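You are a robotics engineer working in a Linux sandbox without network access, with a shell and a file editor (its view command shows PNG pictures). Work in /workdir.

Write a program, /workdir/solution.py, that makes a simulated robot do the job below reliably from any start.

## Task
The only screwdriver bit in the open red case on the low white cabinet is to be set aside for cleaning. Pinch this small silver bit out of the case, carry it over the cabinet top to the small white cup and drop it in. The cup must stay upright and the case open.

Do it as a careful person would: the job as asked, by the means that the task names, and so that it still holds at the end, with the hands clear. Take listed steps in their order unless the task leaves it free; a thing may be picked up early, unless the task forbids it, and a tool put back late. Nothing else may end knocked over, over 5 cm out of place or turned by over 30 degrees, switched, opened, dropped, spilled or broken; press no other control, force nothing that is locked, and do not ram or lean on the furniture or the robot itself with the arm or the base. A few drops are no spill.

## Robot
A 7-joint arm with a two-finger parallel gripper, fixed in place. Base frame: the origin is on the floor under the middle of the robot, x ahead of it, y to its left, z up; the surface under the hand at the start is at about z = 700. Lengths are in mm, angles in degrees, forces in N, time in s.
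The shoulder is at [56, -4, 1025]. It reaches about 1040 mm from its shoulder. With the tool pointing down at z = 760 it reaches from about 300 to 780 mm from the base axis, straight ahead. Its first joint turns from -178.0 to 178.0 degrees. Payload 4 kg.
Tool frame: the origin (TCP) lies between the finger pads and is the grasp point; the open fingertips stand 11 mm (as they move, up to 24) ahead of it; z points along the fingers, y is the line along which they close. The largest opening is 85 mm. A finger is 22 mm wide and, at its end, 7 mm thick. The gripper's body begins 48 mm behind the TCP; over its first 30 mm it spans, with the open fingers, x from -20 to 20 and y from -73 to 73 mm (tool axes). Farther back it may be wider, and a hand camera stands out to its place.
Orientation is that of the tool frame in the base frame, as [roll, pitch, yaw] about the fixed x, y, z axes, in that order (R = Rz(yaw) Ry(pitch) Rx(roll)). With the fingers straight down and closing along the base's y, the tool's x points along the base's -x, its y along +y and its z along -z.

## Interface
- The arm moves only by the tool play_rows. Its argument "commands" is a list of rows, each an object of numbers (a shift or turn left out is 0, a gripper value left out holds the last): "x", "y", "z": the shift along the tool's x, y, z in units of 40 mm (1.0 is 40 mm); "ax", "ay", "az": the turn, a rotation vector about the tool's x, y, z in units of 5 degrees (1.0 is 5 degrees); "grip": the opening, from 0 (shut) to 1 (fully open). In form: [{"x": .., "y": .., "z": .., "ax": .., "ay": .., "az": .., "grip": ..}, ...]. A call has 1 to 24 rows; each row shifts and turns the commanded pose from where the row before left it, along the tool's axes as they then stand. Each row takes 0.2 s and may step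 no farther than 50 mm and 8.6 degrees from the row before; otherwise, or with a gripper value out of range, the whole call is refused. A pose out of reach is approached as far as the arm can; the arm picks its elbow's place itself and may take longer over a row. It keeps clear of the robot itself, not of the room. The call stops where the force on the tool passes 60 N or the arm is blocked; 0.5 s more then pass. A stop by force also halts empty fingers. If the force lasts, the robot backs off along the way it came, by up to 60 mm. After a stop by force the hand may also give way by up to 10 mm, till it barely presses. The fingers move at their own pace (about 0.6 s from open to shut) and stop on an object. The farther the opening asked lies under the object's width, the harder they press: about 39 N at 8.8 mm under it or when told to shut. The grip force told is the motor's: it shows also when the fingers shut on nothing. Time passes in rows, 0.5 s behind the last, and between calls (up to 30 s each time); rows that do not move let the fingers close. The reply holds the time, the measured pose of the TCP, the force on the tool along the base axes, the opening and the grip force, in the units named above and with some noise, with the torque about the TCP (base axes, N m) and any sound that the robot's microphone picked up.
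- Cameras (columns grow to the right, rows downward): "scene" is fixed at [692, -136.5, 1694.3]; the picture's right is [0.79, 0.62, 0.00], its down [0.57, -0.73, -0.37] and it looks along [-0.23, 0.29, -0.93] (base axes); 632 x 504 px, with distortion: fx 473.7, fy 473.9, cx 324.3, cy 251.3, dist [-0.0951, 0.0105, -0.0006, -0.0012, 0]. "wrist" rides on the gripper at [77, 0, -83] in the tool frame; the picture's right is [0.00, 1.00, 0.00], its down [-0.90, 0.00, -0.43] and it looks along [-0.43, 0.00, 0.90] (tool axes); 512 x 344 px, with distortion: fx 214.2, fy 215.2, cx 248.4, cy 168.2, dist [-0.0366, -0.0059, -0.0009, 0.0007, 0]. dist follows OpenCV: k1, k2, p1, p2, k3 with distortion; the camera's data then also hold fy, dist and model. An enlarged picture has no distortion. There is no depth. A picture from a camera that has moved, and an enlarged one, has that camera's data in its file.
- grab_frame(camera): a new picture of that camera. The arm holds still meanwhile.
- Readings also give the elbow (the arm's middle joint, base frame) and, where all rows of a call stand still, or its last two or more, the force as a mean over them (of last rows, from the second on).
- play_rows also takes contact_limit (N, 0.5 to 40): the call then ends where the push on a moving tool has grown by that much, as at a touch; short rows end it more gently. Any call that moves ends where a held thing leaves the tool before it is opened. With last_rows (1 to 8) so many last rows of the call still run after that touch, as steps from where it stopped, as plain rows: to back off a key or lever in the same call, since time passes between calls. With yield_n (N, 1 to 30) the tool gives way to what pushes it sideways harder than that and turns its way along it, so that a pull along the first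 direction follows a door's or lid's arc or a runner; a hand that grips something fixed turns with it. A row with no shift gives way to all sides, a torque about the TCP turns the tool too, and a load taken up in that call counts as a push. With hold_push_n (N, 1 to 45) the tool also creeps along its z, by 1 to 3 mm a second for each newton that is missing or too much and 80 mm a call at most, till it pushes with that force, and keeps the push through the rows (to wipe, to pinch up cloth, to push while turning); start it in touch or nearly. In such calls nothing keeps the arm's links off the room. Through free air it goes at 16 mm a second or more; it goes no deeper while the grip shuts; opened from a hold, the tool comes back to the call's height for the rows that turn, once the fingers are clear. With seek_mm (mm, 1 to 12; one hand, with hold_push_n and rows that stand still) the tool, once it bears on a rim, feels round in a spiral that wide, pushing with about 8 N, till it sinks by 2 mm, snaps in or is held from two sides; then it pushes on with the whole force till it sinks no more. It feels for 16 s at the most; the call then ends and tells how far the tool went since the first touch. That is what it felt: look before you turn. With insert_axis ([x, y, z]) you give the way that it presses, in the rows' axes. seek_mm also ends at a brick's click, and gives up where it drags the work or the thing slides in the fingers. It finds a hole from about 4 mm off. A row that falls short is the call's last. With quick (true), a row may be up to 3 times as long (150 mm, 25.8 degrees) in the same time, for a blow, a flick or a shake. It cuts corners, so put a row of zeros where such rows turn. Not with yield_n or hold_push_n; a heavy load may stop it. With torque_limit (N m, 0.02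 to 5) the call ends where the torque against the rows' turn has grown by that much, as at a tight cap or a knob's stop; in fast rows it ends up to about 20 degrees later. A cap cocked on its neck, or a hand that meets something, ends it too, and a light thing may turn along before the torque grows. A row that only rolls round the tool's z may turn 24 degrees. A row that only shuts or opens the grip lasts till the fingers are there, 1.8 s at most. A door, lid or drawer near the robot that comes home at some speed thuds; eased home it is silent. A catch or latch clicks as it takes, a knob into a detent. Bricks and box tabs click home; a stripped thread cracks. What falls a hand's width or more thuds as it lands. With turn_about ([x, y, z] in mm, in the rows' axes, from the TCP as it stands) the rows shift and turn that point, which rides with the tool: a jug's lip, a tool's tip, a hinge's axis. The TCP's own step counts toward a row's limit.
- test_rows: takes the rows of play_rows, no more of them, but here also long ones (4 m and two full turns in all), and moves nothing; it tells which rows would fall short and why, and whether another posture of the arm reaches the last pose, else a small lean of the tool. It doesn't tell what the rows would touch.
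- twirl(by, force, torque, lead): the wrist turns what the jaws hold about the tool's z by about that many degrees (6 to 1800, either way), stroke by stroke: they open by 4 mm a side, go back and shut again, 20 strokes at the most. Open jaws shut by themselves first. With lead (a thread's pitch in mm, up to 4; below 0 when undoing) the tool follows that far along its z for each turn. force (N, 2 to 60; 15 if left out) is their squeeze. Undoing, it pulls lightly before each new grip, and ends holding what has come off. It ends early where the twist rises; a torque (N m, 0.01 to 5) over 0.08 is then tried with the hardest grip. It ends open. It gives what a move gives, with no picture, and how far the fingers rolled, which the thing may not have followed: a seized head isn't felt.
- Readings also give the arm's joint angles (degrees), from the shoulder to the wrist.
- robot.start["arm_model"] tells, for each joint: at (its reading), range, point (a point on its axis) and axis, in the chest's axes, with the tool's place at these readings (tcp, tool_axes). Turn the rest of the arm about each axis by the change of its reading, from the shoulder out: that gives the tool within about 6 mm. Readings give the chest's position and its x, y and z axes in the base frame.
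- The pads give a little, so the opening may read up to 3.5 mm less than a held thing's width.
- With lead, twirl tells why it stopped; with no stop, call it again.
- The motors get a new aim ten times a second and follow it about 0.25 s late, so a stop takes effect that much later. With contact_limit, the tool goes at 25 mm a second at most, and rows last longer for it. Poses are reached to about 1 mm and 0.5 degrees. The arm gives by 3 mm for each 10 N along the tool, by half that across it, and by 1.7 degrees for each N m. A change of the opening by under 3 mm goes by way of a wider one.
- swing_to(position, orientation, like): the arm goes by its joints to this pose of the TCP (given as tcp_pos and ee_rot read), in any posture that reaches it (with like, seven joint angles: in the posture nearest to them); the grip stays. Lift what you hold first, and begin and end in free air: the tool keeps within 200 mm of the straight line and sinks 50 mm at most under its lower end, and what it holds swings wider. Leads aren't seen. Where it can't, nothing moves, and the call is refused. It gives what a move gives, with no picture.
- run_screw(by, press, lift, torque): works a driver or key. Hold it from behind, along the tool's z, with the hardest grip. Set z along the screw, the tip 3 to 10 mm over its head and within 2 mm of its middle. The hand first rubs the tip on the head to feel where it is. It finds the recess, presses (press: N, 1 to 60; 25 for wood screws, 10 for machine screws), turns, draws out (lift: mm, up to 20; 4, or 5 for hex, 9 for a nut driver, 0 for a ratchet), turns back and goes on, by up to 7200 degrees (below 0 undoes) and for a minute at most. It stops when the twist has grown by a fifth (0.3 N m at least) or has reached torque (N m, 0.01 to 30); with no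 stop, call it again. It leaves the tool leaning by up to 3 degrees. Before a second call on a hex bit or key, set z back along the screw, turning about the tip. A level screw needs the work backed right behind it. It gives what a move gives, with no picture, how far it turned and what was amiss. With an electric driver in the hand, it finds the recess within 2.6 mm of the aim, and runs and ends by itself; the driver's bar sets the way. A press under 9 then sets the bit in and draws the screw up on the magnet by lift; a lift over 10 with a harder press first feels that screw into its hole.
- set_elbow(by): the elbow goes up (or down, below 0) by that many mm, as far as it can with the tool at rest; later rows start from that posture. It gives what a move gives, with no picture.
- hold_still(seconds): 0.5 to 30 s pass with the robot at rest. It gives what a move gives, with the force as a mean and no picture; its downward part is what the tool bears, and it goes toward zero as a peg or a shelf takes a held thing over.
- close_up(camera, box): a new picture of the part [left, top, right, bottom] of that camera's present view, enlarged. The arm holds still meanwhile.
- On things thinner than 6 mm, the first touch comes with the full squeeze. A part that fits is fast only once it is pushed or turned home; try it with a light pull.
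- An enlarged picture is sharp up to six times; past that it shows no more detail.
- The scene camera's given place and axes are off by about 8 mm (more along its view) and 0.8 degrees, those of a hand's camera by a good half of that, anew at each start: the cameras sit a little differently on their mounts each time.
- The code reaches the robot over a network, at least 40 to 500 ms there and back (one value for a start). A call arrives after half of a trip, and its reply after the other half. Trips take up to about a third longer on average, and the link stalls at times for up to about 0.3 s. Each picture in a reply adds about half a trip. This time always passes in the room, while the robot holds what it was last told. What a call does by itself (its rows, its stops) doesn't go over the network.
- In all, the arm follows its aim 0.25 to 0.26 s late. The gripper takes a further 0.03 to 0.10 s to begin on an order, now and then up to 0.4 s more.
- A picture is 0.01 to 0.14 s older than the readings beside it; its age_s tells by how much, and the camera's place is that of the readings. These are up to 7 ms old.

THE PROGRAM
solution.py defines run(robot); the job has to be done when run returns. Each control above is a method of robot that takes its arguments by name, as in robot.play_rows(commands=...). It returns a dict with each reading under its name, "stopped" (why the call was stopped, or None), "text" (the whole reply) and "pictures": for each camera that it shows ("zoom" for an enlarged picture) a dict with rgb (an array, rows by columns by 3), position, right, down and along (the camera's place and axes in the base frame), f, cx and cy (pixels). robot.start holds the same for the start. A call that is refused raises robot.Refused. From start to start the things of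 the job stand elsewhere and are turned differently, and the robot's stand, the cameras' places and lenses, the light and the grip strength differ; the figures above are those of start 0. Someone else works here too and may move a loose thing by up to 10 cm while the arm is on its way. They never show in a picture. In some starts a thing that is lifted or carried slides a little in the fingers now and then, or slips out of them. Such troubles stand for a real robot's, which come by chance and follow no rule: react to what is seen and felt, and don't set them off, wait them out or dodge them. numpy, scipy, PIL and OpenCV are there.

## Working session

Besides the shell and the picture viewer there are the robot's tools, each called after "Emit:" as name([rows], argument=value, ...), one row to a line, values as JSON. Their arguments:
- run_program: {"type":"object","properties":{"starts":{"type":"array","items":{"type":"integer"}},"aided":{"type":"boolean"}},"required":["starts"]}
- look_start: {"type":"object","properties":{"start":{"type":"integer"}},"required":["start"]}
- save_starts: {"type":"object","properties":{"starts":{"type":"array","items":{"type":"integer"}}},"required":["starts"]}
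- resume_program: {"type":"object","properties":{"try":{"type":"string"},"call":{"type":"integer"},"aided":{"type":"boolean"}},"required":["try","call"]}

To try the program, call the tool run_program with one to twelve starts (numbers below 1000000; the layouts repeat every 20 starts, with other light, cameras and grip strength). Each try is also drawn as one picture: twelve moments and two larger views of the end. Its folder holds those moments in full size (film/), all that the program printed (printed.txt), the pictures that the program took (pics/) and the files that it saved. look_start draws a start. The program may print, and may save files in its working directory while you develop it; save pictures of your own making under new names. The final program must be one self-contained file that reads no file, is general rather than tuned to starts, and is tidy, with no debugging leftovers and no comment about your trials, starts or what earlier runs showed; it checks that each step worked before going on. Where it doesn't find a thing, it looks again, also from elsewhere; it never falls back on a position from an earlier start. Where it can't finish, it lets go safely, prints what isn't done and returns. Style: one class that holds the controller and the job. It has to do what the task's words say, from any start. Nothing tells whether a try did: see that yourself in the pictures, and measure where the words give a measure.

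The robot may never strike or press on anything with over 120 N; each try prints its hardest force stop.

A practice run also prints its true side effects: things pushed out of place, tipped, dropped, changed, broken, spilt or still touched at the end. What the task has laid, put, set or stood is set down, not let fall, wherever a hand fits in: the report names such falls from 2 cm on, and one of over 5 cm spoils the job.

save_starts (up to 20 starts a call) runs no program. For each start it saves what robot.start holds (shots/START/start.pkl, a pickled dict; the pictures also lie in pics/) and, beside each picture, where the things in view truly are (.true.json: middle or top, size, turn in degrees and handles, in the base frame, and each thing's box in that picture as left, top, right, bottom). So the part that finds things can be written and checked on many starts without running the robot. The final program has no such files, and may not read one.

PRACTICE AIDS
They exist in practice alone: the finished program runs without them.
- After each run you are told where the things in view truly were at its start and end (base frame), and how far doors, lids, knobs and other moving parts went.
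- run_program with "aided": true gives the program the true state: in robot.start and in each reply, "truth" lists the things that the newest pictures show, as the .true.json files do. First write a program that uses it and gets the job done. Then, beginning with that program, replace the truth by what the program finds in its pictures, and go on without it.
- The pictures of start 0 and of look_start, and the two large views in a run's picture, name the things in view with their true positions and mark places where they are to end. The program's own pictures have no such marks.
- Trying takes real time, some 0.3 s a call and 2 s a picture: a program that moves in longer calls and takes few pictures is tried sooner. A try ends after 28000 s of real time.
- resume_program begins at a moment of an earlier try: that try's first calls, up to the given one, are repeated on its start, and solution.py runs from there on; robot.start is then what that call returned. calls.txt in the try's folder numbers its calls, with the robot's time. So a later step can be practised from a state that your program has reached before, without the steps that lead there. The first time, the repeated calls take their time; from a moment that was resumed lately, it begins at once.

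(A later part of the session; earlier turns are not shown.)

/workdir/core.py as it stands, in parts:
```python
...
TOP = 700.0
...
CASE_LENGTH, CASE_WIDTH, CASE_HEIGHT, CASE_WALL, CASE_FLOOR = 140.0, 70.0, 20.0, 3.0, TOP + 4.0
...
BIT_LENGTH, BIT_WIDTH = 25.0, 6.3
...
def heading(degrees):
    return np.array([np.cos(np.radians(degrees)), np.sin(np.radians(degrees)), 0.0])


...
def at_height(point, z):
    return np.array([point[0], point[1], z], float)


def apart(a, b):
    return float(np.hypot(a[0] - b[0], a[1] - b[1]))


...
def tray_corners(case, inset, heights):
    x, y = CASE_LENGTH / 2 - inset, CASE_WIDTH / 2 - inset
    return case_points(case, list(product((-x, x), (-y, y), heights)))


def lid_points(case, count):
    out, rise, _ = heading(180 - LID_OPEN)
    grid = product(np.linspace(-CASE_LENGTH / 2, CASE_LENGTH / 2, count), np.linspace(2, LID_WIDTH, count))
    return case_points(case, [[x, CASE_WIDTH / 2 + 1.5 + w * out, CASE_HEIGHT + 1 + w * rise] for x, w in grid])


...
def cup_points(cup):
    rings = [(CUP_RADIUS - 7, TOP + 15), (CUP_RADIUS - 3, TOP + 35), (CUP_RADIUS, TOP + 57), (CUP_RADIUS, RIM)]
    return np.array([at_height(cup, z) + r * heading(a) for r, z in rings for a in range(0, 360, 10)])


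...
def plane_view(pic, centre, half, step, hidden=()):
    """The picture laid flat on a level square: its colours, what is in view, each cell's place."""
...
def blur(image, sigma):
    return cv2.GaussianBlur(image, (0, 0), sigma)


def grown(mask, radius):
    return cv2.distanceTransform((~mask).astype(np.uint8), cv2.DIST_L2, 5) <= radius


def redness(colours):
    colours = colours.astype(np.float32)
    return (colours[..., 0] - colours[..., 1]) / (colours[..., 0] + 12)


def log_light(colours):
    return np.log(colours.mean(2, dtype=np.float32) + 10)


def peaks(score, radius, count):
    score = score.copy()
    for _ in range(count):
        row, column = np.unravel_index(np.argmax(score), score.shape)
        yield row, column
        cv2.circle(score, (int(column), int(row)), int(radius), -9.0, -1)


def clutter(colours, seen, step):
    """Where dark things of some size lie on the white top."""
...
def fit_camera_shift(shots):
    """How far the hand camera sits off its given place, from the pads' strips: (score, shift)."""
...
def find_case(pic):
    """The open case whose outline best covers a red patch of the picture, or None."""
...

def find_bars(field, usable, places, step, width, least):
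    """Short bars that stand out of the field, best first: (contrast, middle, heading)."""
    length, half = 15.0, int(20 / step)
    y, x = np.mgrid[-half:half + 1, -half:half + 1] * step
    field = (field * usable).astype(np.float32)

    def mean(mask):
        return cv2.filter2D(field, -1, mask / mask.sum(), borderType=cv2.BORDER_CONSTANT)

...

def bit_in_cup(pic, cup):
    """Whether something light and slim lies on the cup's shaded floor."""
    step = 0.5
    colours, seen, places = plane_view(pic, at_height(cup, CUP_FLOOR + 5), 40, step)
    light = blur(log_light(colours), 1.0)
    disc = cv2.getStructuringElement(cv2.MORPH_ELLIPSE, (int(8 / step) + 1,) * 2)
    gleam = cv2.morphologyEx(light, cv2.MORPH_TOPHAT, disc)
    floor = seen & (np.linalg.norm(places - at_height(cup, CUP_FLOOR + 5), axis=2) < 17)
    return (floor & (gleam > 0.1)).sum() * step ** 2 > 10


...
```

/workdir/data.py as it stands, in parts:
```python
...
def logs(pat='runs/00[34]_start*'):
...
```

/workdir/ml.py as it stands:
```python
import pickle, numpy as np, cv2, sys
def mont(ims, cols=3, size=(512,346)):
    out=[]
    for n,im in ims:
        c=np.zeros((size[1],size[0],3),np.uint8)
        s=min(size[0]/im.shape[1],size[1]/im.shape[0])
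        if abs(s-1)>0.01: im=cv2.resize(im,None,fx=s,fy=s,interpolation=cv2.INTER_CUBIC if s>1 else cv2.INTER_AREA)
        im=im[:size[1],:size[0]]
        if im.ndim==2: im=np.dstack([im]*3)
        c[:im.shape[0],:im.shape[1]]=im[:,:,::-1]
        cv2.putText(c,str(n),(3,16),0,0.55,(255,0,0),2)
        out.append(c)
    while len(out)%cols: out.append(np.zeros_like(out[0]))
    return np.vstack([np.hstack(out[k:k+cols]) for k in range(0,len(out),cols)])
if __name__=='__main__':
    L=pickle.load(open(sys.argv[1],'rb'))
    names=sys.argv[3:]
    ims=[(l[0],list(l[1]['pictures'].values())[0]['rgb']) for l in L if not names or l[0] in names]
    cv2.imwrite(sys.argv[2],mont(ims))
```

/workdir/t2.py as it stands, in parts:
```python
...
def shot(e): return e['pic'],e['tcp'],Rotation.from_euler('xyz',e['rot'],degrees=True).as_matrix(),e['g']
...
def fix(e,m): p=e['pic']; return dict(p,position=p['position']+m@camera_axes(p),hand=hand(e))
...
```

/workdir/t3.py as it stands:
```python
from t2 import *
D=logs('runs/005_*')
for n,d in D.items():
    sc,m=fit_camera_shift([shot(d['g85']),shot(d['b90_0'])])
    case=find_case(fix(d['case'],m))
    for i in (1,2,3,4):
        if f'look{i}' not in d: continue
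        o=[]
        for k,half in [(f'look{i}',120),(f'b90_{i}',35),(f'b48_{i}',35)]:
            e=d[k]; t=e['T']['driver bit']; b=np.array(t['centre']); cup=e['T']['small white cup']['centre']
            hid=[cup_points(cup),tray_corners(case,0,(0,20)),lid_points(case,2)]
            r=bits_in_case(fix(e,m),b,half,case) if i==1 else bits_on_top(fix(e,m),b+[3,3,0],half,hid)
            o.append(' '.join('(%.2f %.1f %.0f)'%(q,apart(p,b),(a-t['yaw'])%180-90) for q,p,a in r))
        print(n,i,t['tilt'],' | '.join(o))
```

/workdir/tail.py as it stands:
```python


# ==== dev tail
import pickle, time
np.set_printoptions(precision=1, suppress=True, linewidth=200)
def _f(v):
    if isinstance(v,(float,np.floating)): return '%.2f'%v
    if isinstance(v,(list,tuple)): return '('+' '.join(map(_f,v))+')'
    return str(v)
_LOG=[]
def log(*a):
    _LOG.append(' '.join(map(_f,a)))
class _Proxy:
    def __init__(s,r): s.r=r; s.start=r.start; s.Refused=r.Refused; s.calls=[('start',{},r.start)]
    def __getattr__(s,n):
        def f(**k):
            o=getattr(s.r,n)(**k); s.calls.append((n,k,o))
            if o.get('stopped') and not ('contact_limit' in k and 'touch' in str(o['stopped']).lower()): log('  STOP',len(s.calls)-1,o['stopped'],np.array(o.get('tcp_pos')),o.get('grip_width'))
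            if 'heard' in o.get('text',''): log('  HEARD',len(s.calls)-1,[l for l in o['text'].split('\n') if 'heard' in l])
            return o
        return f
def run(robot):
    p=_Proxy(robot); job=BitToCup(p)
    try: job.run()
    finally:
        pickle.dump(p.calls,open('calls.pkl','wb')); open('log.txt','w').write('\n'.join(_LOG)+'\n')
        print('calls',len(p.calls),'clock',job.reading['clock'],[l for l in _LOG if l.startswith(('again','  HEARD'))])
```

View /workdir/v/a.png

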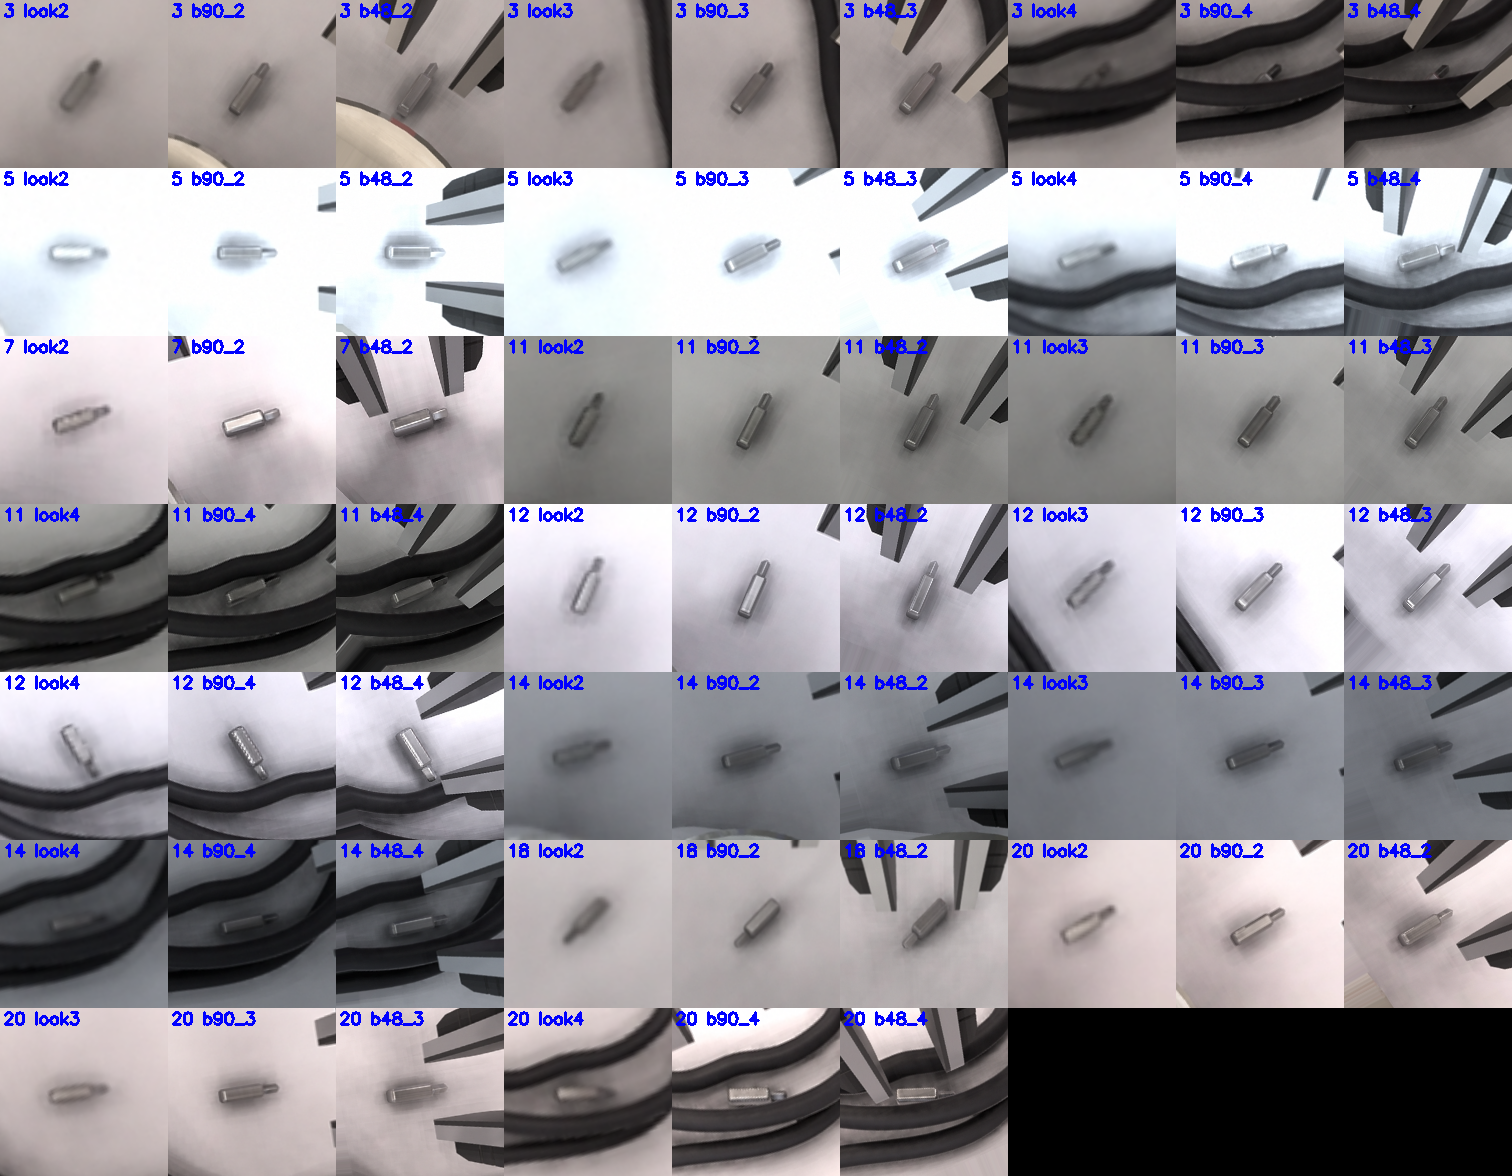

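```bash
cd /workdir && cat > t5.py <<'EOF'
from t2 import *
from ml import mont
import sys
def find_bars2(field_along, usable, places, step, width, least):
    """Short bars that stand out of a field, which may differ by heading; best first: (contrast, middle, heading)."""
    half = int(24 / step)
    y, x = np.mgrid[-half:half + 1, -half:half + 1] * step
    directions = np.arange(0, 180, 7.5)
    contrasts = []
    for direction in directions:
        c, s, _ = heading(direction)
        along, across = x * c + y * s, y * c - x * s
        field = (field_along(direction) * usable).astype(np.float32)
        def mean(mask):
            return cv2.filter2D(field, -1, mask / mask.sum(), borderType=cv2.BORDER_CONSTANT)
        sides = [mean((abs(along) < 8) & (abs(k * across - width / 4) < width / 4)) for k in (-1, 1)]
        beside = [mean((abs(along) < 8) & (abs(k * across - width / 2 - 6) < 1)) for k in (-1, 1)]
        beyond = [mean((abs(across) < width/2+1) & (abs(k * along - 20) < 2)) for k in (-1, 1)]
        contrasts.append(np.min(sides,0) - np.max(beyond+[np.min(beside,0),0*field], axis=0))
    contrast=np.max(contrasts,0); best=np.argmax(contrasts,0)
    bars=[]
    for row, column in peaks(contrast * usable, BIT_LENGTH / step, 4):
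        if contrast[row, column] < least: break
        bars.append((float(contrast[row,column]),places[row,column],directions[best[row,column]]))
    return bars,contrast
def top2(pic, centre, half, hidden):
    step = 0.5
    colours, seen, places = plane_view(pic, at_height(centre, TOP + 4), half, step, hidden)
    light = log_light(colours)
    gy,gx=np.gradient(blur(light,0.5/step)-blur(light,3/step),step)
    taken = clutter(colours, seen, step) | (blur(redness(colours), 2) > 0.35)
    usable = ~grown(taken | ~seen, 1.5 / step)
    eps=float(sys.argv[1])
    size=gx**2+gy**2+eps**2
    a,b=(gx**2-gy**2)/size,2*gx*gy/size
    def al(d):
        c,s,_=heading(2*d); return -(a*c+b*s)
    r,c=find_bars2(al,usable|True if 0 else usable,places,step,8.0,0.15)
    return r,c,colours,usable
if __name__=='__main__':
  D=logs('runs/005_*'); ims=[]
  try: M=pickle.load(open('cal5.pkl','rb'))
  except FileNotFoundError:
    M={n:fit_camera_shift([shot(d['g85']),shot(d['b90_0'])])[1] for n,d in D.items()}; pickle.dump(M,open('cal5.pkl','wb'))
  for n,d in D.items():
    m=M[n]; case=find_case(fix(d['case'],m))
    for i in (2,3,4):
        if f'look{i}' not in d: continue
        o=[]
        for k,half in [(f'look{i}',100),(f'b90_{i}',35),(f'b48_{i}',35)]:
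            e=d[k]; t=e['T']['driver bit']; b=np.array(t['centre']); cup=e['T']['small white cup']['centre']
            hid=[cup_points(cup),tray_corners(case,0,(0,20)),lid_points(case,2)]
            r,c,col,us=top2(fix(e,m),b+[3,3,0],half,hid)
            o.append(' '.join('(%.2f %.1f %.0f)'%(q,apart(p,b),(a-t['yaw'])%180-90) for q,p,a in r))
            if half>50: ims+=[(f'{n} {i}',np.clip(col*(0.6+0.4*us[...,None]),0,255).astype(np.uint8)),('',np.clip(c*400,0,255).astype(np.uint8))]
        print(n,i,t['tilt'],' | '.join(o))
  cv2.imwrite('v/a.png',mont(ims,8,(200,200)))
EOF
time python t5.py 0.025
```

```text
3 2 0 (0.44 1.8 2) (0.39 103.2 48) (0.33 82.3 25) (0.28 67.7 70) | (0.39 1.0 -5) | (0.49 1.6 -5) (0.20 32.5 18)
3 3 0 (0.53 1.0 -0) (0.37 115.6 67) (0.36 109.0 60) (0.33 88.4 90) | (0.43 1.6 -0) (0.37 37.8 -53) (0.21 28.4 -68) | (0.64 42.0 -46) (0.51 5.5 -8) (0.34 37.8 -46)
3 4 180 (0.37 37.8 6) (0.36 101.1 -61) (0.35 74.5 89) (0.35 79.8 -38) | (0.38 29.7 6) (0.37 27.9 6) (0.24 25.3 14) (0.22 31.8 14) | (0.33 30.4 29) (0.23 25.3 14) (0.22 32.3 6) (0.19 30.3 14)
5 2 0 (0.61 5.0 0) (0.37 81.1 -82) (0.32 85.6 60) (0.30 106.2 38) | (0.38 5.1 0) | (0.59 5.0 8)
5 3 0 (0.53 1.0 4) (0.52 125.5 -34) (0.42 91.0 64) (0.38 105.7 56) | (0.35 1.5 4) | (0.42 5.1 4)
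5 4 90 (0.73 64.4 -31) (0.48 1.1 59) (0.38 102.2 -31) (0.36 88.6 -46) | (0.60 5.2 44) (0.45 30.6 74) (0.30 36.5 52) (0.21 27.9 89) | (0.68 7.1 44) (0.28 36.2 52)
7 2 90 (0.50 4.5 84) (0.22 62.1 84) (0.19 92.0 38) | (0.74 4.7 -89) | (0.75 4.9 -89) (0.18 21.1 -6) (0.15 41.2 -36)
11 2 0 (0.58 4.0 3) (0.39 96.9 86) (0.39 89.1 26) (0.37 92.5 33) | (0.53 2.2 -4) | (0.65 4.7 -4)
11 3 0 (0.70 125.9 -7) (0.59 3.6 0) (0.48 67.3 -44) (0.39 101.1 -30) | (0.58 3.2 0) | (0.48 3.4 -7)
11 4 90 (0.73 97.8 -56) (0.46 47.4 -11) (0.39 103.3 -78) (0.39 72.9 -86) | (0.47 37.5 12) (0.41 29.5 12) (0.36 25.3 49) (0.31 13.9 19) | (0.40 30.2 19) (0.36 36.8 12) (0.31 25.1 26) (0.21 1.6 49)
12 2 0 (0.88 126.3 60) (0.69 2.0 -0) (0.17 76.3 60) | (0.58 3.4 -0) | (0.54 3.2 -0)
12 3 0 (0.58 3.8 -6) (0.39 102.3 8) (0.39 98.9 8) (0.38 98.3 8) | (0.80 39.0 -74) (0.48 4.3 1) | (0.48 2.5 1) (0.19 30.4 -66)
12 4 90 (0.68 98.6 -86) (0.62 75.7 -71) (0.44 6.1 79) (0.40 41.1 -18) | (0.37 20.8 19) (0.35 34.5 34) (0.28 21.0 19) (0.27 8.6 79) | (0.44 4.1 79) (0.22 30.5 4) (0.19 22.7 19) (0.16 28.2 -4)
14 2 0 (0.49 95.9 -6) (0.43 2.5 1) (0.25 50.3 1) (0.21 81.1 -44) | (0.33 5.9 -6) | (0.46 7.0 -6) (0.17 32.4 -6) (0.16 32.0 8)
14 3 0 (0.55 5.0 -2) (0.39 77.9 21) (0.39 125.5 -32) (0.38 116.7 -39) | (0.42 1.6 -2) | (0.39 4.2 6)
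14 4 0 (0.36 80.1 50) (0.35 28.8 -26) (0.35 58.9 -63) (0.34 70.4 -78) | (0.44 25.1 -26) (0.35 26.2 12) (0.32 37.3 20) (0.29 25.6 27) | (0.45 29.7 -3) (0.40 28.0 -3) (0.38 3.4 -3) (0.18 23.6 20)
18 2 90 (0.53 2.9 54) (0.27 91.6 84) (0.21 87.6 -59) (0.19 115.3 31) | (0.65 3.5 46) | (0.50 4.2 38)
20 2 0 (0.58 2.5 1) (0.36 128.0 -22) (0.33 93.8 76) (0.28 56.7 8) | (0.58 2.2 -6) | (0.35 6.2 -6) (0.17 25.5 8)
20 3 0 (0.70 97.3 46) (0.59 3.5 2) (0.54 86.7 -88) (0.39 109.8 -51) | (0.46 1.5 -6) (0.26 48.0 -14) (0.24 38.1 32) | (0.50 5.7 9) (0.27 40.3 32)
20 4 90 (0.72 99.3 9) (0.39 75.6 -21) (0.38 32.8 69) (0.35 73.4 32) | (0.54 28.2 84) (0.44 21.0 -66) (0.24 35.1 76) (0.18 27.7 -66) | (0.81 18.4 -81) (0.53 34.7 84) (0.25 36.1 69) (0.24 41.1 -66)
real	1m18.725s
user	1m14.699s
sys	0m4.230s
```

View /workdir/v/a.png

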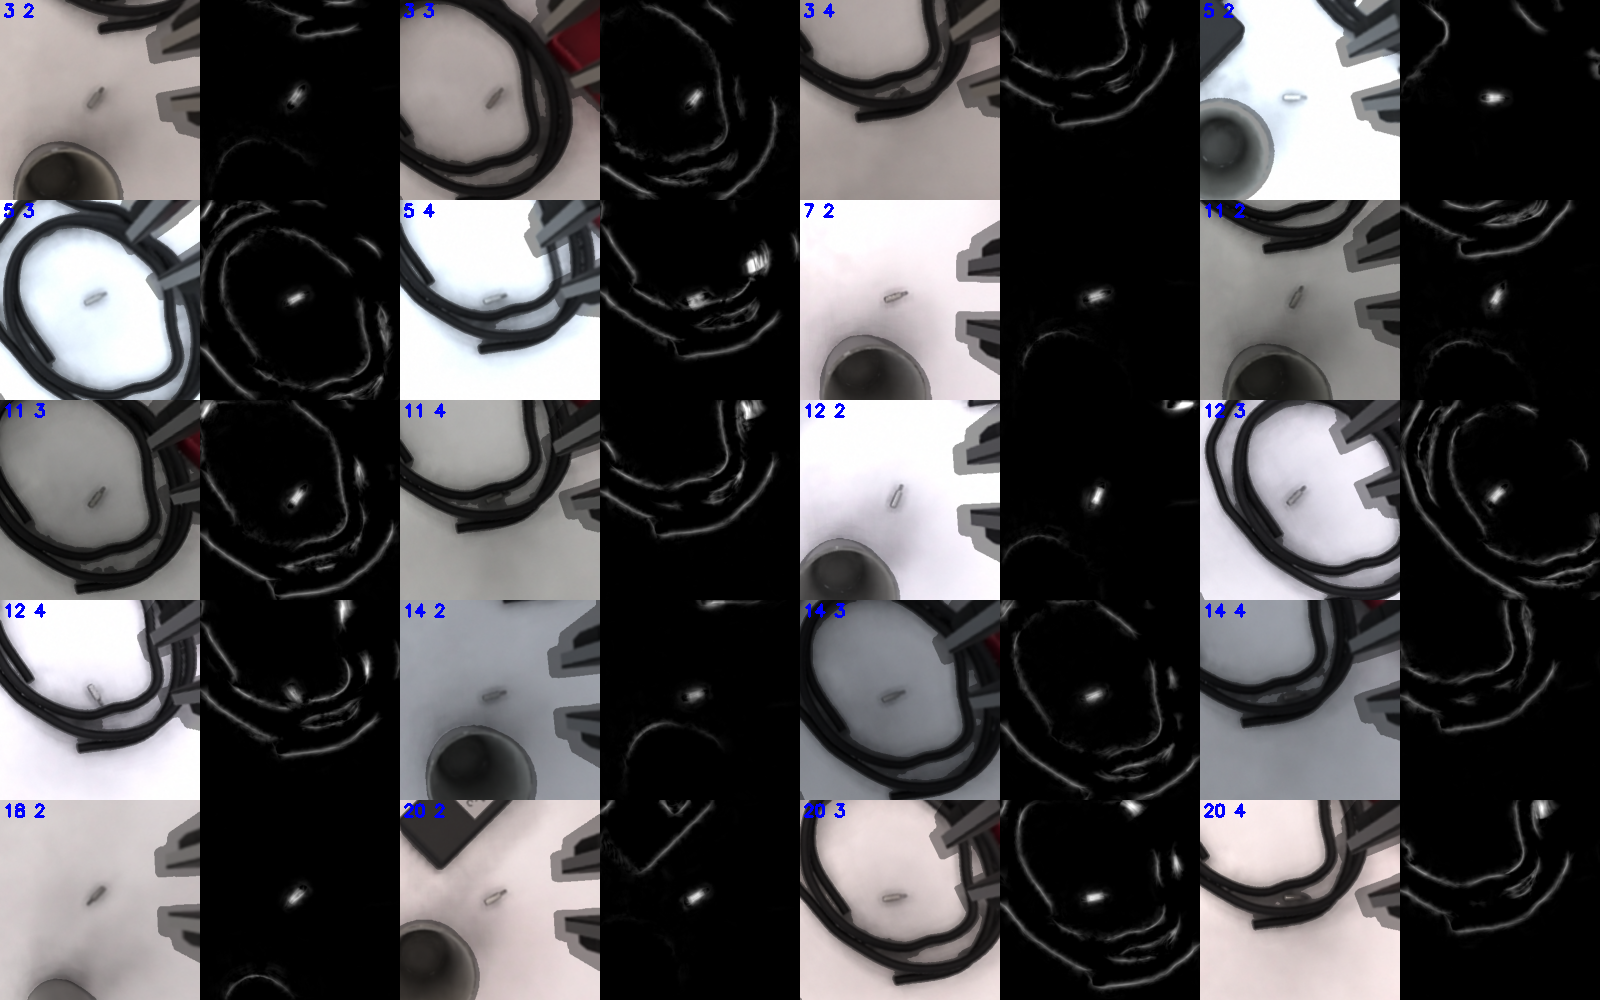

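```bash
cd /workdir && cat > t5.py <<'EOF'
from t2 import *
from ml import mont
import sys
def top2(pic, centre, half, hidden):
    step = 0.5
    colours, seen, places = plane_view(pic, at_height(centre, TOP + 4), half, step, hidden)
    light = log_light(colours)
    gy,gx=np.gradient(blur(light,0.5/step),step)
    taken = clutter(colours, seen, step) | (blur(redness(colours), 2) > 0.35)
    usable = ~grown(taken | ~seen, 1.0 / step)
    eps=float(sys.argv[1])
    size=np.sqrt(gx**2+gy**2+eps**2)
    gx,gy=gx/size,gy/size
    h = int(24 / step)
    y, x = np.mgrid[-h:h + 1, -h:h + 1] * step
    def mean(field,mask):
        return cv2.filter2D(field.astype(np.float32), -1, mask / mask.sum(), borderType=cv2.BORDER_REPLICATE)
    directions = np.arange(0, 180, 10)
    contrasts=[]
    for d in directions:
        c, s, _ = heading(d)
        along, across = x * c + y * s, y * c - x * s
        u=gy*c-gx*s; v=gx*c+gy*s
        core=(abs(along)<9)&(abs(across)<5)
        sides=[mean((np.maximum(k*u,0)**2)*usable,core) for k in (-1,1)]
        ends=[mean(np.where(seen,u*u,0.6),(abs(across)<5)&(abs(k*along-19)<2)) for k in (-1,1)]
        contrasts.append(2*np.min(sides,0)-mean(v*v,core)*0.5-np.max(ends,0)*0.7)
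    contrast=np.max(contrasts,0); best=np.argmax(contrasts,0)
    bars=[]
    for row, column in peaks(contrast * usable, BIT_LENGTH / step, 4):
        if contrast[row, column] < 0.08: break
        bars.append((float(contrast[row,column]),places[row,column],directions[best[row,column]]))
    return bars,contrast,colours,usable
if __name__=='__main__':
  D=logs('runs/005_*'); ims=[]
  M=pickle.load(open('cal5.pkl','rb'))
  for n,d in D.items():
    m=M[n]; case=find_case(fix(d['case'],m))
    for i in (2,3,4):
        if f'look{i}' not in d: continue
        o=[]
        for k,half in [(f'look{i}',100),(f'b90_{i}',40),(f'b48_{i}',40)]:
            e=d[k]; t=e['T']['driver bit']; b=np.array(t['centre']); cup=e['T']['small white cup']['centre']
            hid=[cup_points(cup),tray_corners(case,0,(0,20)),lid_points(case,2)]
            r,c,col,us=top2(fix(e,m),b+[3,3,0],half,hid)
            o.append(' '.join('(%.2f %.1f %.0f)'%(q,apart(p,b),(a-t['yaw'])%180-90) for q,p,a in r))
            if half>50: ims+=[(f'{n} {i}',np.clip(col*(0.6+0.4*us[...,None]),0,255).astype(np.uint8)),('',np.clip(c*400,0,255).astype(np.uint8))]
        print(n,i,t['tilt'],' | '.join(o))
  cv2.imwrite('v/a.png',mont(ims,8,(200,200)))
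EOF
time python t5.py 0.03
```

```text
3 2 0 (0.43 1.0 -5) | (0.46 4.0 -5) | (0.09 1.6 -25)
3 3 0 (0.53 1.4 2) | (0.39 0.7 -8) (0.15 46.7 -38) | (0.41 1.4 -8) (0.12 47.0 -38)
3 4 180  |  | 
5 2 0 (0.57 3.2 0) | (0.41 3.5 -10) | (0.54 2.0 0)
5 3 0 (0.59 2.8 -4) (0.16 99.9 -24) (0.10 115.0 -4) | (0.44 1.0 -4) | (0.46 1.1 -4)
5 4 90 (0.32 67.0 -36) | (0.15 4.5 64) (0.15 41.0 64) | (0.19 5.9 34) (0.13 36.9 64)
7 2 90 (0.52 2.1 86) | (0.60 1.8 86) | (0.47 3.4 86)
11 2 0 (0.57 1.6 3) | (0.61 1.1 3) | (0.49 1.1 3)
11 3 0 (0.63 1.0 3) (0.26 128.4 13) | (0.50 0.7 3) | (0.50 1.1 3)
11 4 90 (0.26 106.7 -51) |  | 
12 2 0 (0.68 1.0 -3) (0.37 129.1 47) | (0.58 1.5 7) | (0.47 2.0 7)
12 3 0 (0.61 1.1 6) (0.09 98.0 -14) | (0.47 1.1 6) | (0.41 1.6 -4)
12 4 90 (0.47 1.0 79) (0.31 107.3 79) | (0.22 2.8 89) | (0.13 1.8 89)
14 2 0 (0.44 1.4 -4) (0.24 69.6 -34) (0.16 44.8 6) | (0.36 0.7 -4) | (0.33 2.1 6)
14 3 0 (0.58 2.5 -9) | (0.48 1.8 1) | (0.39 2.1 1)
14 4 0  |  | 
18 2 90 (0.67 1.6 41) (0.08 115.6 31) | (0.61 2.0 41) | (0.19 3.4 21)
20 2 0 (0.58 2.2 1) (0.14 100.9 61) | (0.55 1.8 -9) | (0.34 2.5 -9)
20 3 0 (0.61 2.2 -1) (0.29 103.1 59) | (0.56 1.0 -1) (0.16 54.5 -11) (0.12 54.1 49) | (0.41 0.0 -1)
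20 4 90 (0.18 108.0 4) |  | (0.28 49.2 44)
real	0m43.696s
user	0m43.415s
sys	0m0.603s
```

```bash
cd /workdir && python - <<'EOF'
s=open('core.py').read()
a=s.index('def find_bars('); b=s.index('def bit_in_cup(')
s=s[:a]+'''def mean_over(field, mask):
    return cv2.filter2D(field.astype(np.float32), -1, mask / mask.sum(), borderType=cv2.BORDER_REPLICATE)


def find_bars(measure, usable, places, step, least):
    """Short bars that stand out by the measure, best first: (contrast, middle, direction)."""
    half = int(22 / step)
    y, x = np.mgrid[-half:half + 1, -half:half + 1] * step
    directions = np.radians(np.arange(0, 180, 12))
    contrasts = usable * np.array([measure(c, s, x * c + y * s, y * c - x * s)
                                   for c, s in zip(np.cos(directions), np.sin(directions))])
    best, bars = contrasts.max(0), []
    for row, column in peaks(best, BIT_LENGTH / step, 4):
        if best[row, column] > least:
            close = np.linalg.norm(places - places[row, column], axis=2) < BIT_LENGTH / 2
            weights = np.maximum(contrasts[:, close] - 0.6 * best[row, column], 0)
            direction = np.angle(weights.sum(1) @ np.exp(2j * directions), deg=True) / 2
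            bars.append((float(best[row, column]), weights.sum(0) @ places[close] / weights.sum(), direction))
    return bars


def bits_in_case(pic, centre, half, case):
    """Grey bars on the case's red floor."""
    step = 0.5
    colours, seen, places = plane_view(pic, at_height(centre, CASE_FLOOR + 5), half, step)
    red = redness(colours)
    offsets = places - at_height(case, 0)
    inside = seen & (abs(offsets @ heading(case[2])) < CASE_WIDTH / 2 - 1)
    inside &= abs(offsets @ heading(case[2] + 90)) < CASE_LENGTH / 2 - 1
    if inside.sum() * step ** 2 < 500 or np.median(red[inside]) < 0.4:
        return []
    grey = np.clip(1 - red / np.median(red[inside]), 0, 1) * inside

    def greyer_than_around(c, s, along, across):
        beside = [(abs(along) < 8) & (abs(across - k) < 1) for k in (-6, 6)]
        beyond = [(abs(across) < 4) & (abs(along - k) < 1.5) for k in (-17, 17)]
        core = mean_over(grey, (abs(along) < 9) & (abs(across) < 2))
        return core - np.max([mean_over(grey, mask) for mask in beside + beyond], axis=0)

    return find_bars(greyer_than_around, inside, places, step, 0.3)


def bits_on_top(pic, centre, half, hidden):
    """Short bundles of rising and falling edges on the plain white top, outside the hidden bodies."""
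    step = 0.5
    colours, seen, places = plane_view(pic, at_height(centre, TOP + 4), half, step, hidden)
    usable = ~grown(clutter(colours, seen, step) | (blur(redness(colours), 2) > 0.35) | ~seen, 1 / step)
    slope = np.array(np.gradient(blur(log_light(colours), 0.5 / step), step))
    gy, gx = slope / np.sqrt((slope ** 2).sum(0) + 0.03 ** 2)

    def edges_that_end(c, s, along, across):
        side, front = gy * c - gx * s, gx * c + gy * s
        core = (abs(along) < 9) & (abs(across) < 5)
        both_ways = np.min([mean_over(np.maximum(k * side, 0) ** 2 * usable, core) for k in (-1, 1)], axis=0)
        beyond = [mean_over(np.where(seen, side ** 2, 0.6), (abs(across) < 5) & (abs(along - k) < 2))
                  for k in (-19, 19)]
        return 2 * both_ways - 0.5 * mean_over(front ** 2, core) - 0.7 * np.max(beyond, axis=0)

    return find_bars(edges_that_end, usable, places, step, 0.15)


'''+s[b:]
open('core.py','w').write(s)
EOF
cat core.py tail.py > solution.py
cat > t6.py <<'EOF'
from t2 import *
import os
D=logs(); E=[]
if not os.path.exists('cal34.pkl'):
    pickle.dump({n:fit_camera_shift([shot(d['g85']),shot(d['b90'])])[1] for n,d in D.items()},open('cal34.pkl','wb'))
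M=pickle.load(open('cal34.pkl','rb'))
for n,d in D.items():
    m=M[n]; row=[]; s=[]
    case=find_case(fix(d['case'],m))
    for k in ['case','b90','b48']:
        e=d[k]; b=np.array(e['T']['driver bit']['centre']); r=bits_in_case(fix(e,m),case if k=='case' else b+[2,2,0],85 if k=='case' else 35,case); s.append(len(r)); r=r[0]
        dd=r[1]-b; row+= [dd@heading(146),dd@heading(56),(r[2]-146+90)%180-90]; s.append(r[0])
    E.append(row); print(n,np.array(row),np.round(s,2).tolist())
print(np.mean(E,0)); print(np.std(E,0))
EOF
(python t6.py > t6.out &  sed -i 's/    sc,m=fit_camera_shift.*/    m=pickle.load(open("cal5.pkl","rb"))[n]/; s/(f.look{i}.,120),(f.b90_{i}.,35),(f.b48_{i}.,35)/(f"look{i}",100),(f"b90_{i}",40),(f"b48_{i}",40)/' t3.py; python t3.py; wait); cat t6.out
```

```text
3 1 0 (0.69 3.5 -0) | (0.69 3.6 -2) | (0.71 3.9 -2)
3 2 0 (0.43 1.0 -6) | (0.46 4.2 -2) | 
3 3 0 (0.52 2.2 -1) | (0.39 1.4 -5) (0.15 46.3 -41) | (0.41 2.2 -10)
3 4 180  |  | 
5 1 0 (0.80 2.6 -0) | (0.84 3.8 -0) | (0.84 4.4 -1)
5 2 0 (0.57 3.3 -2) | (0.41 2.1 -1) | (0.54 2.6 1)
5 3 0 (0.59 2.3 -1) (0.15 99.7 -22) | (0.44 1.5 -1) | (0.46 2.2 -3)
5 4 90 (0.33 65.9 -34) | (0.16 4.7 40) (0.15 41.2 62) | (0.19 5.8 35)
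7 1 0 (0.74 2.8 -0) | (0.72 3.6 1) | (0.76 1.9 2)
7 2 90 (0.51 1.4 84) | (0.59 2.2 89) | (0.46 4.5 89)
11 1 0 (0.71 1.1 -1) | (0.71 2.0 2) | (0.76 2.3 3)
11 2 0 (0.57 1.1 -0) | (0.61 1.4 -3) | (0.49 1.7 -0)
11 3 0 (0.62 0.6 -1) (0.25 128.7 5) | (0.51 0.9 -0) | (0.49 1.3 -0)
11 4 90 (0.24 104.1 -60) |  | 
12 1 0 (0.74 2.6 2) | (0.81 2.1 3) | (0.89 2.2 3)
12 2 0 (0.67 0.5 -0) (0.35 130.5 52) | (0.58 2.2 1) | (0.47 2.4 -1)
12 3 0 (0.61 1.3 1) | (0.46 0.5 1) | (0.41 1.4 -2)
12 4 90 (0.47 1.7 81) (0.31 106.1 85) | (0.21 3.0 84) | 
14 1 0 (0.77 3.7 0) | (0.83 4.2 -1) | (0.80 4.2 -1)
14 2 0 (0.43 1.7 -5) (0.23 68.4 -30) | (0.36 1.8 -2) | (0.33 2.7 1)
14 3 0 (0.58 3.3 -4) | (0.47 2.4 -1) | (0.39 2.6 -4)
14 4 0  |  | 
18 1 0 (0.61 4.2 1) | (0.69 4.5 -1) | (0.63 3.7 -1)
18 2 90 (0.68 0.9 46) | (0.59 2.2 46) | (0.19 3.2 21)
20 1 0 (0.65 3.8 1) | (0.74 4.6 1) | (0.62 4.6 2)
20 2 0 (0.59 1.2 -4) (0.15 100.0 64) | (0.54 2.1 -3) | (0.34 2.8 -6)
20 3 0 (0.60 2.4 -2) (0.29 102.1 57) | (0.57 1.5 -5) (0.16 54.4 -14) | (0.39 0.7 2)
20 4 90 (0.18 106.2 8) |  | (0.26 50.4 42)
1 [ 1.9 -1.4  0.3  2.2 -0.4  1.2  2.5 -0.1  2.4] [1.0, 0.7, 1.0, 0.78, 1.0, 0.72]
2 [3.8 0.4 0.4 2.5 0.4 1.2 2.5 0.4 1.3] [1.0, 0.78, 1.0, 0.77, 1.0, 0.77]
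3 [ 4.7 -0.7  0.   3.8 -0.1  1.5  3.7 -0.1  1.6] [1.0, 0.64, 1.0, 0.65, 1.0, 0.66]
4 [5.3 1.4 1.1 4.2 1.1 0.5 3.3 0.8 2. ] [1.0, 0.78, 1.0, 0.83, 1.0, 0.8]
5 [ 3.7  0.6 -0.   2.7  0.2  0.7  2.   0.2  1.8] [1.0, 0.72, 1.0, 0.8, 1.0, 0.81]
6 [ 5.1 -1.6  0.8  3.8 -0.8  1.1  3.5 -0.2  1.6] [1.0, 0.67, 1.0, 0.73, 1.0, 0.71]
7 [ 2.9 -1.9 -0.5  3.1 -0.7  0.3  2.4 -1.   1.6] [1.0, 0.68, 1.0, 0.72, 1.0, 0.71]
8 [ 2.7 -1.2  0.8  3.2 -0.5  1.5  2.5 -0.   1.1] [1.0, 0.68, 1.0, 0.71, 1.0, 0.72]
9 [ 4.8 -1.   0.6  3.5 -0.1  0.7  3.2 -0.3  1. ] [1.0, 0.7, 1.0, 0.72, 1.0, 0.71]
10 [ 3.  -1.1 -0.9  3.2 -0.   0.4  2.9  0.3  0.9] [1.0, 0.66, 1.0, 0.79, 1.0, 0.78]
11 [ 1.  -0.4  0.1  2.3 -0.2  0.3  2.3  0.   1.5] [1.0, 0.64, 1.0, 0.71, 1.0, 0.72]
12 [ 1.4 -1.9  0.5  1.8 -0.7  1.3  2.6 -0.8  1.2] [1.0, 0.7, 1.0, 0.76, 1.0, 0.78]
13 [5.3 0.  0.  3.3 0.4 0.7 3.1 0.3 0.5] [1.0, 0.71, 1.0, 0.78, 1.0, 0.79]
14 [ 3.7 -3.3  0.6  3.1 -1.4  0.6  2.3 -0.8  1.7] [1.0, 0.74, 1.0, 0.77, 1.0, 0.75]
15 [ 1.5 -0.7  0.5  2.2 -0.2  0.4  1.3  0.3 -0.3] [1.0, 0.69, 1.0, 0.76, 1.0, 0.72]
16 [ 3.4 -1.   0.8  3.2 -0.5  0.8  2.2 -0.   1.5] [1.0, 0.69, 1.0, 0.73, 1.0, 0.73]
17 [ 1.5 -0.6  0.2  1.8 -0.   1.1  1.9  0.1  1.6] [1.0, 0.72, 1.0, 0.77, 1.0, 0.81]
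18 [ 3.2 -1.2  0.3  3.2 -0.1 -0.1  3.6 -0.3  0.4] [1.0, 0.58, 1.0, 0.68, 1.0, 0.63]
19 [ 2.4 -0.2  0.9  2.8  0.2  1.3  2.4  0.5  2. ] [1.0, 0.73, 1.0, 0.74, 1.0, 0.71]
20 [ 4.3  0.2 -0.2  3.3  0.6  0.6  3.2  0.6  0.5] [1.0, 0.71, 1.0, 0.74, 1.0, 0.76]
21 [3.2 1.1 1.7 2.6 1.2 1.1 2.8 0.6 2.7] [1.0, 0.7, 1.0, 0.75, 1.0, 0.66]
22 [ 4.2  0.5  0.7  3.1  0.7 -0.5  2.7  0.5  0.4] [1.0, 0.65, 1.0, 0.71, 1.0, 0.71]
23 [ 2.1 -0.5  0.2  2.   0.1  0.7  1.6  0.2  0.7] [1.0, 0.73, 1.0, 0.73, 1.0, 0.72]
24 [ 4.3  1.3 -0.4  4.3  1.2 -0.1  3.   0.7  0.7] [1.0, 0.65, 1.0, 0.75, 1.0, 0.67]
[ 3.3 -0.5  0.4  3.   0.   0.7  2.6  0.1  1.3]
[1.3 1.1 0.6 0.7 0.6 0.5 0.6 0.5 0.7]
```

```bash
cd /workdir && python - <<'EOF'
from solution import *
import pickle
from ml import mont
ims=[]
for f in ['shots/11/start.pkl']:
    pic=pickle.load(open(f,'rb'))['pictures']['scene']
    red = (redness(blur(pic["rgb"], 0.7)) > 0.42) & (pic["rgb"][..., 0] > 45)
    ims+=[('',pic['rgb']),('',red.astype(np.uint8)*255)]
cv2.imwrite('v/a.png',mont(ims,2,(632,504)))
EOF
```

```text
(no output)
```

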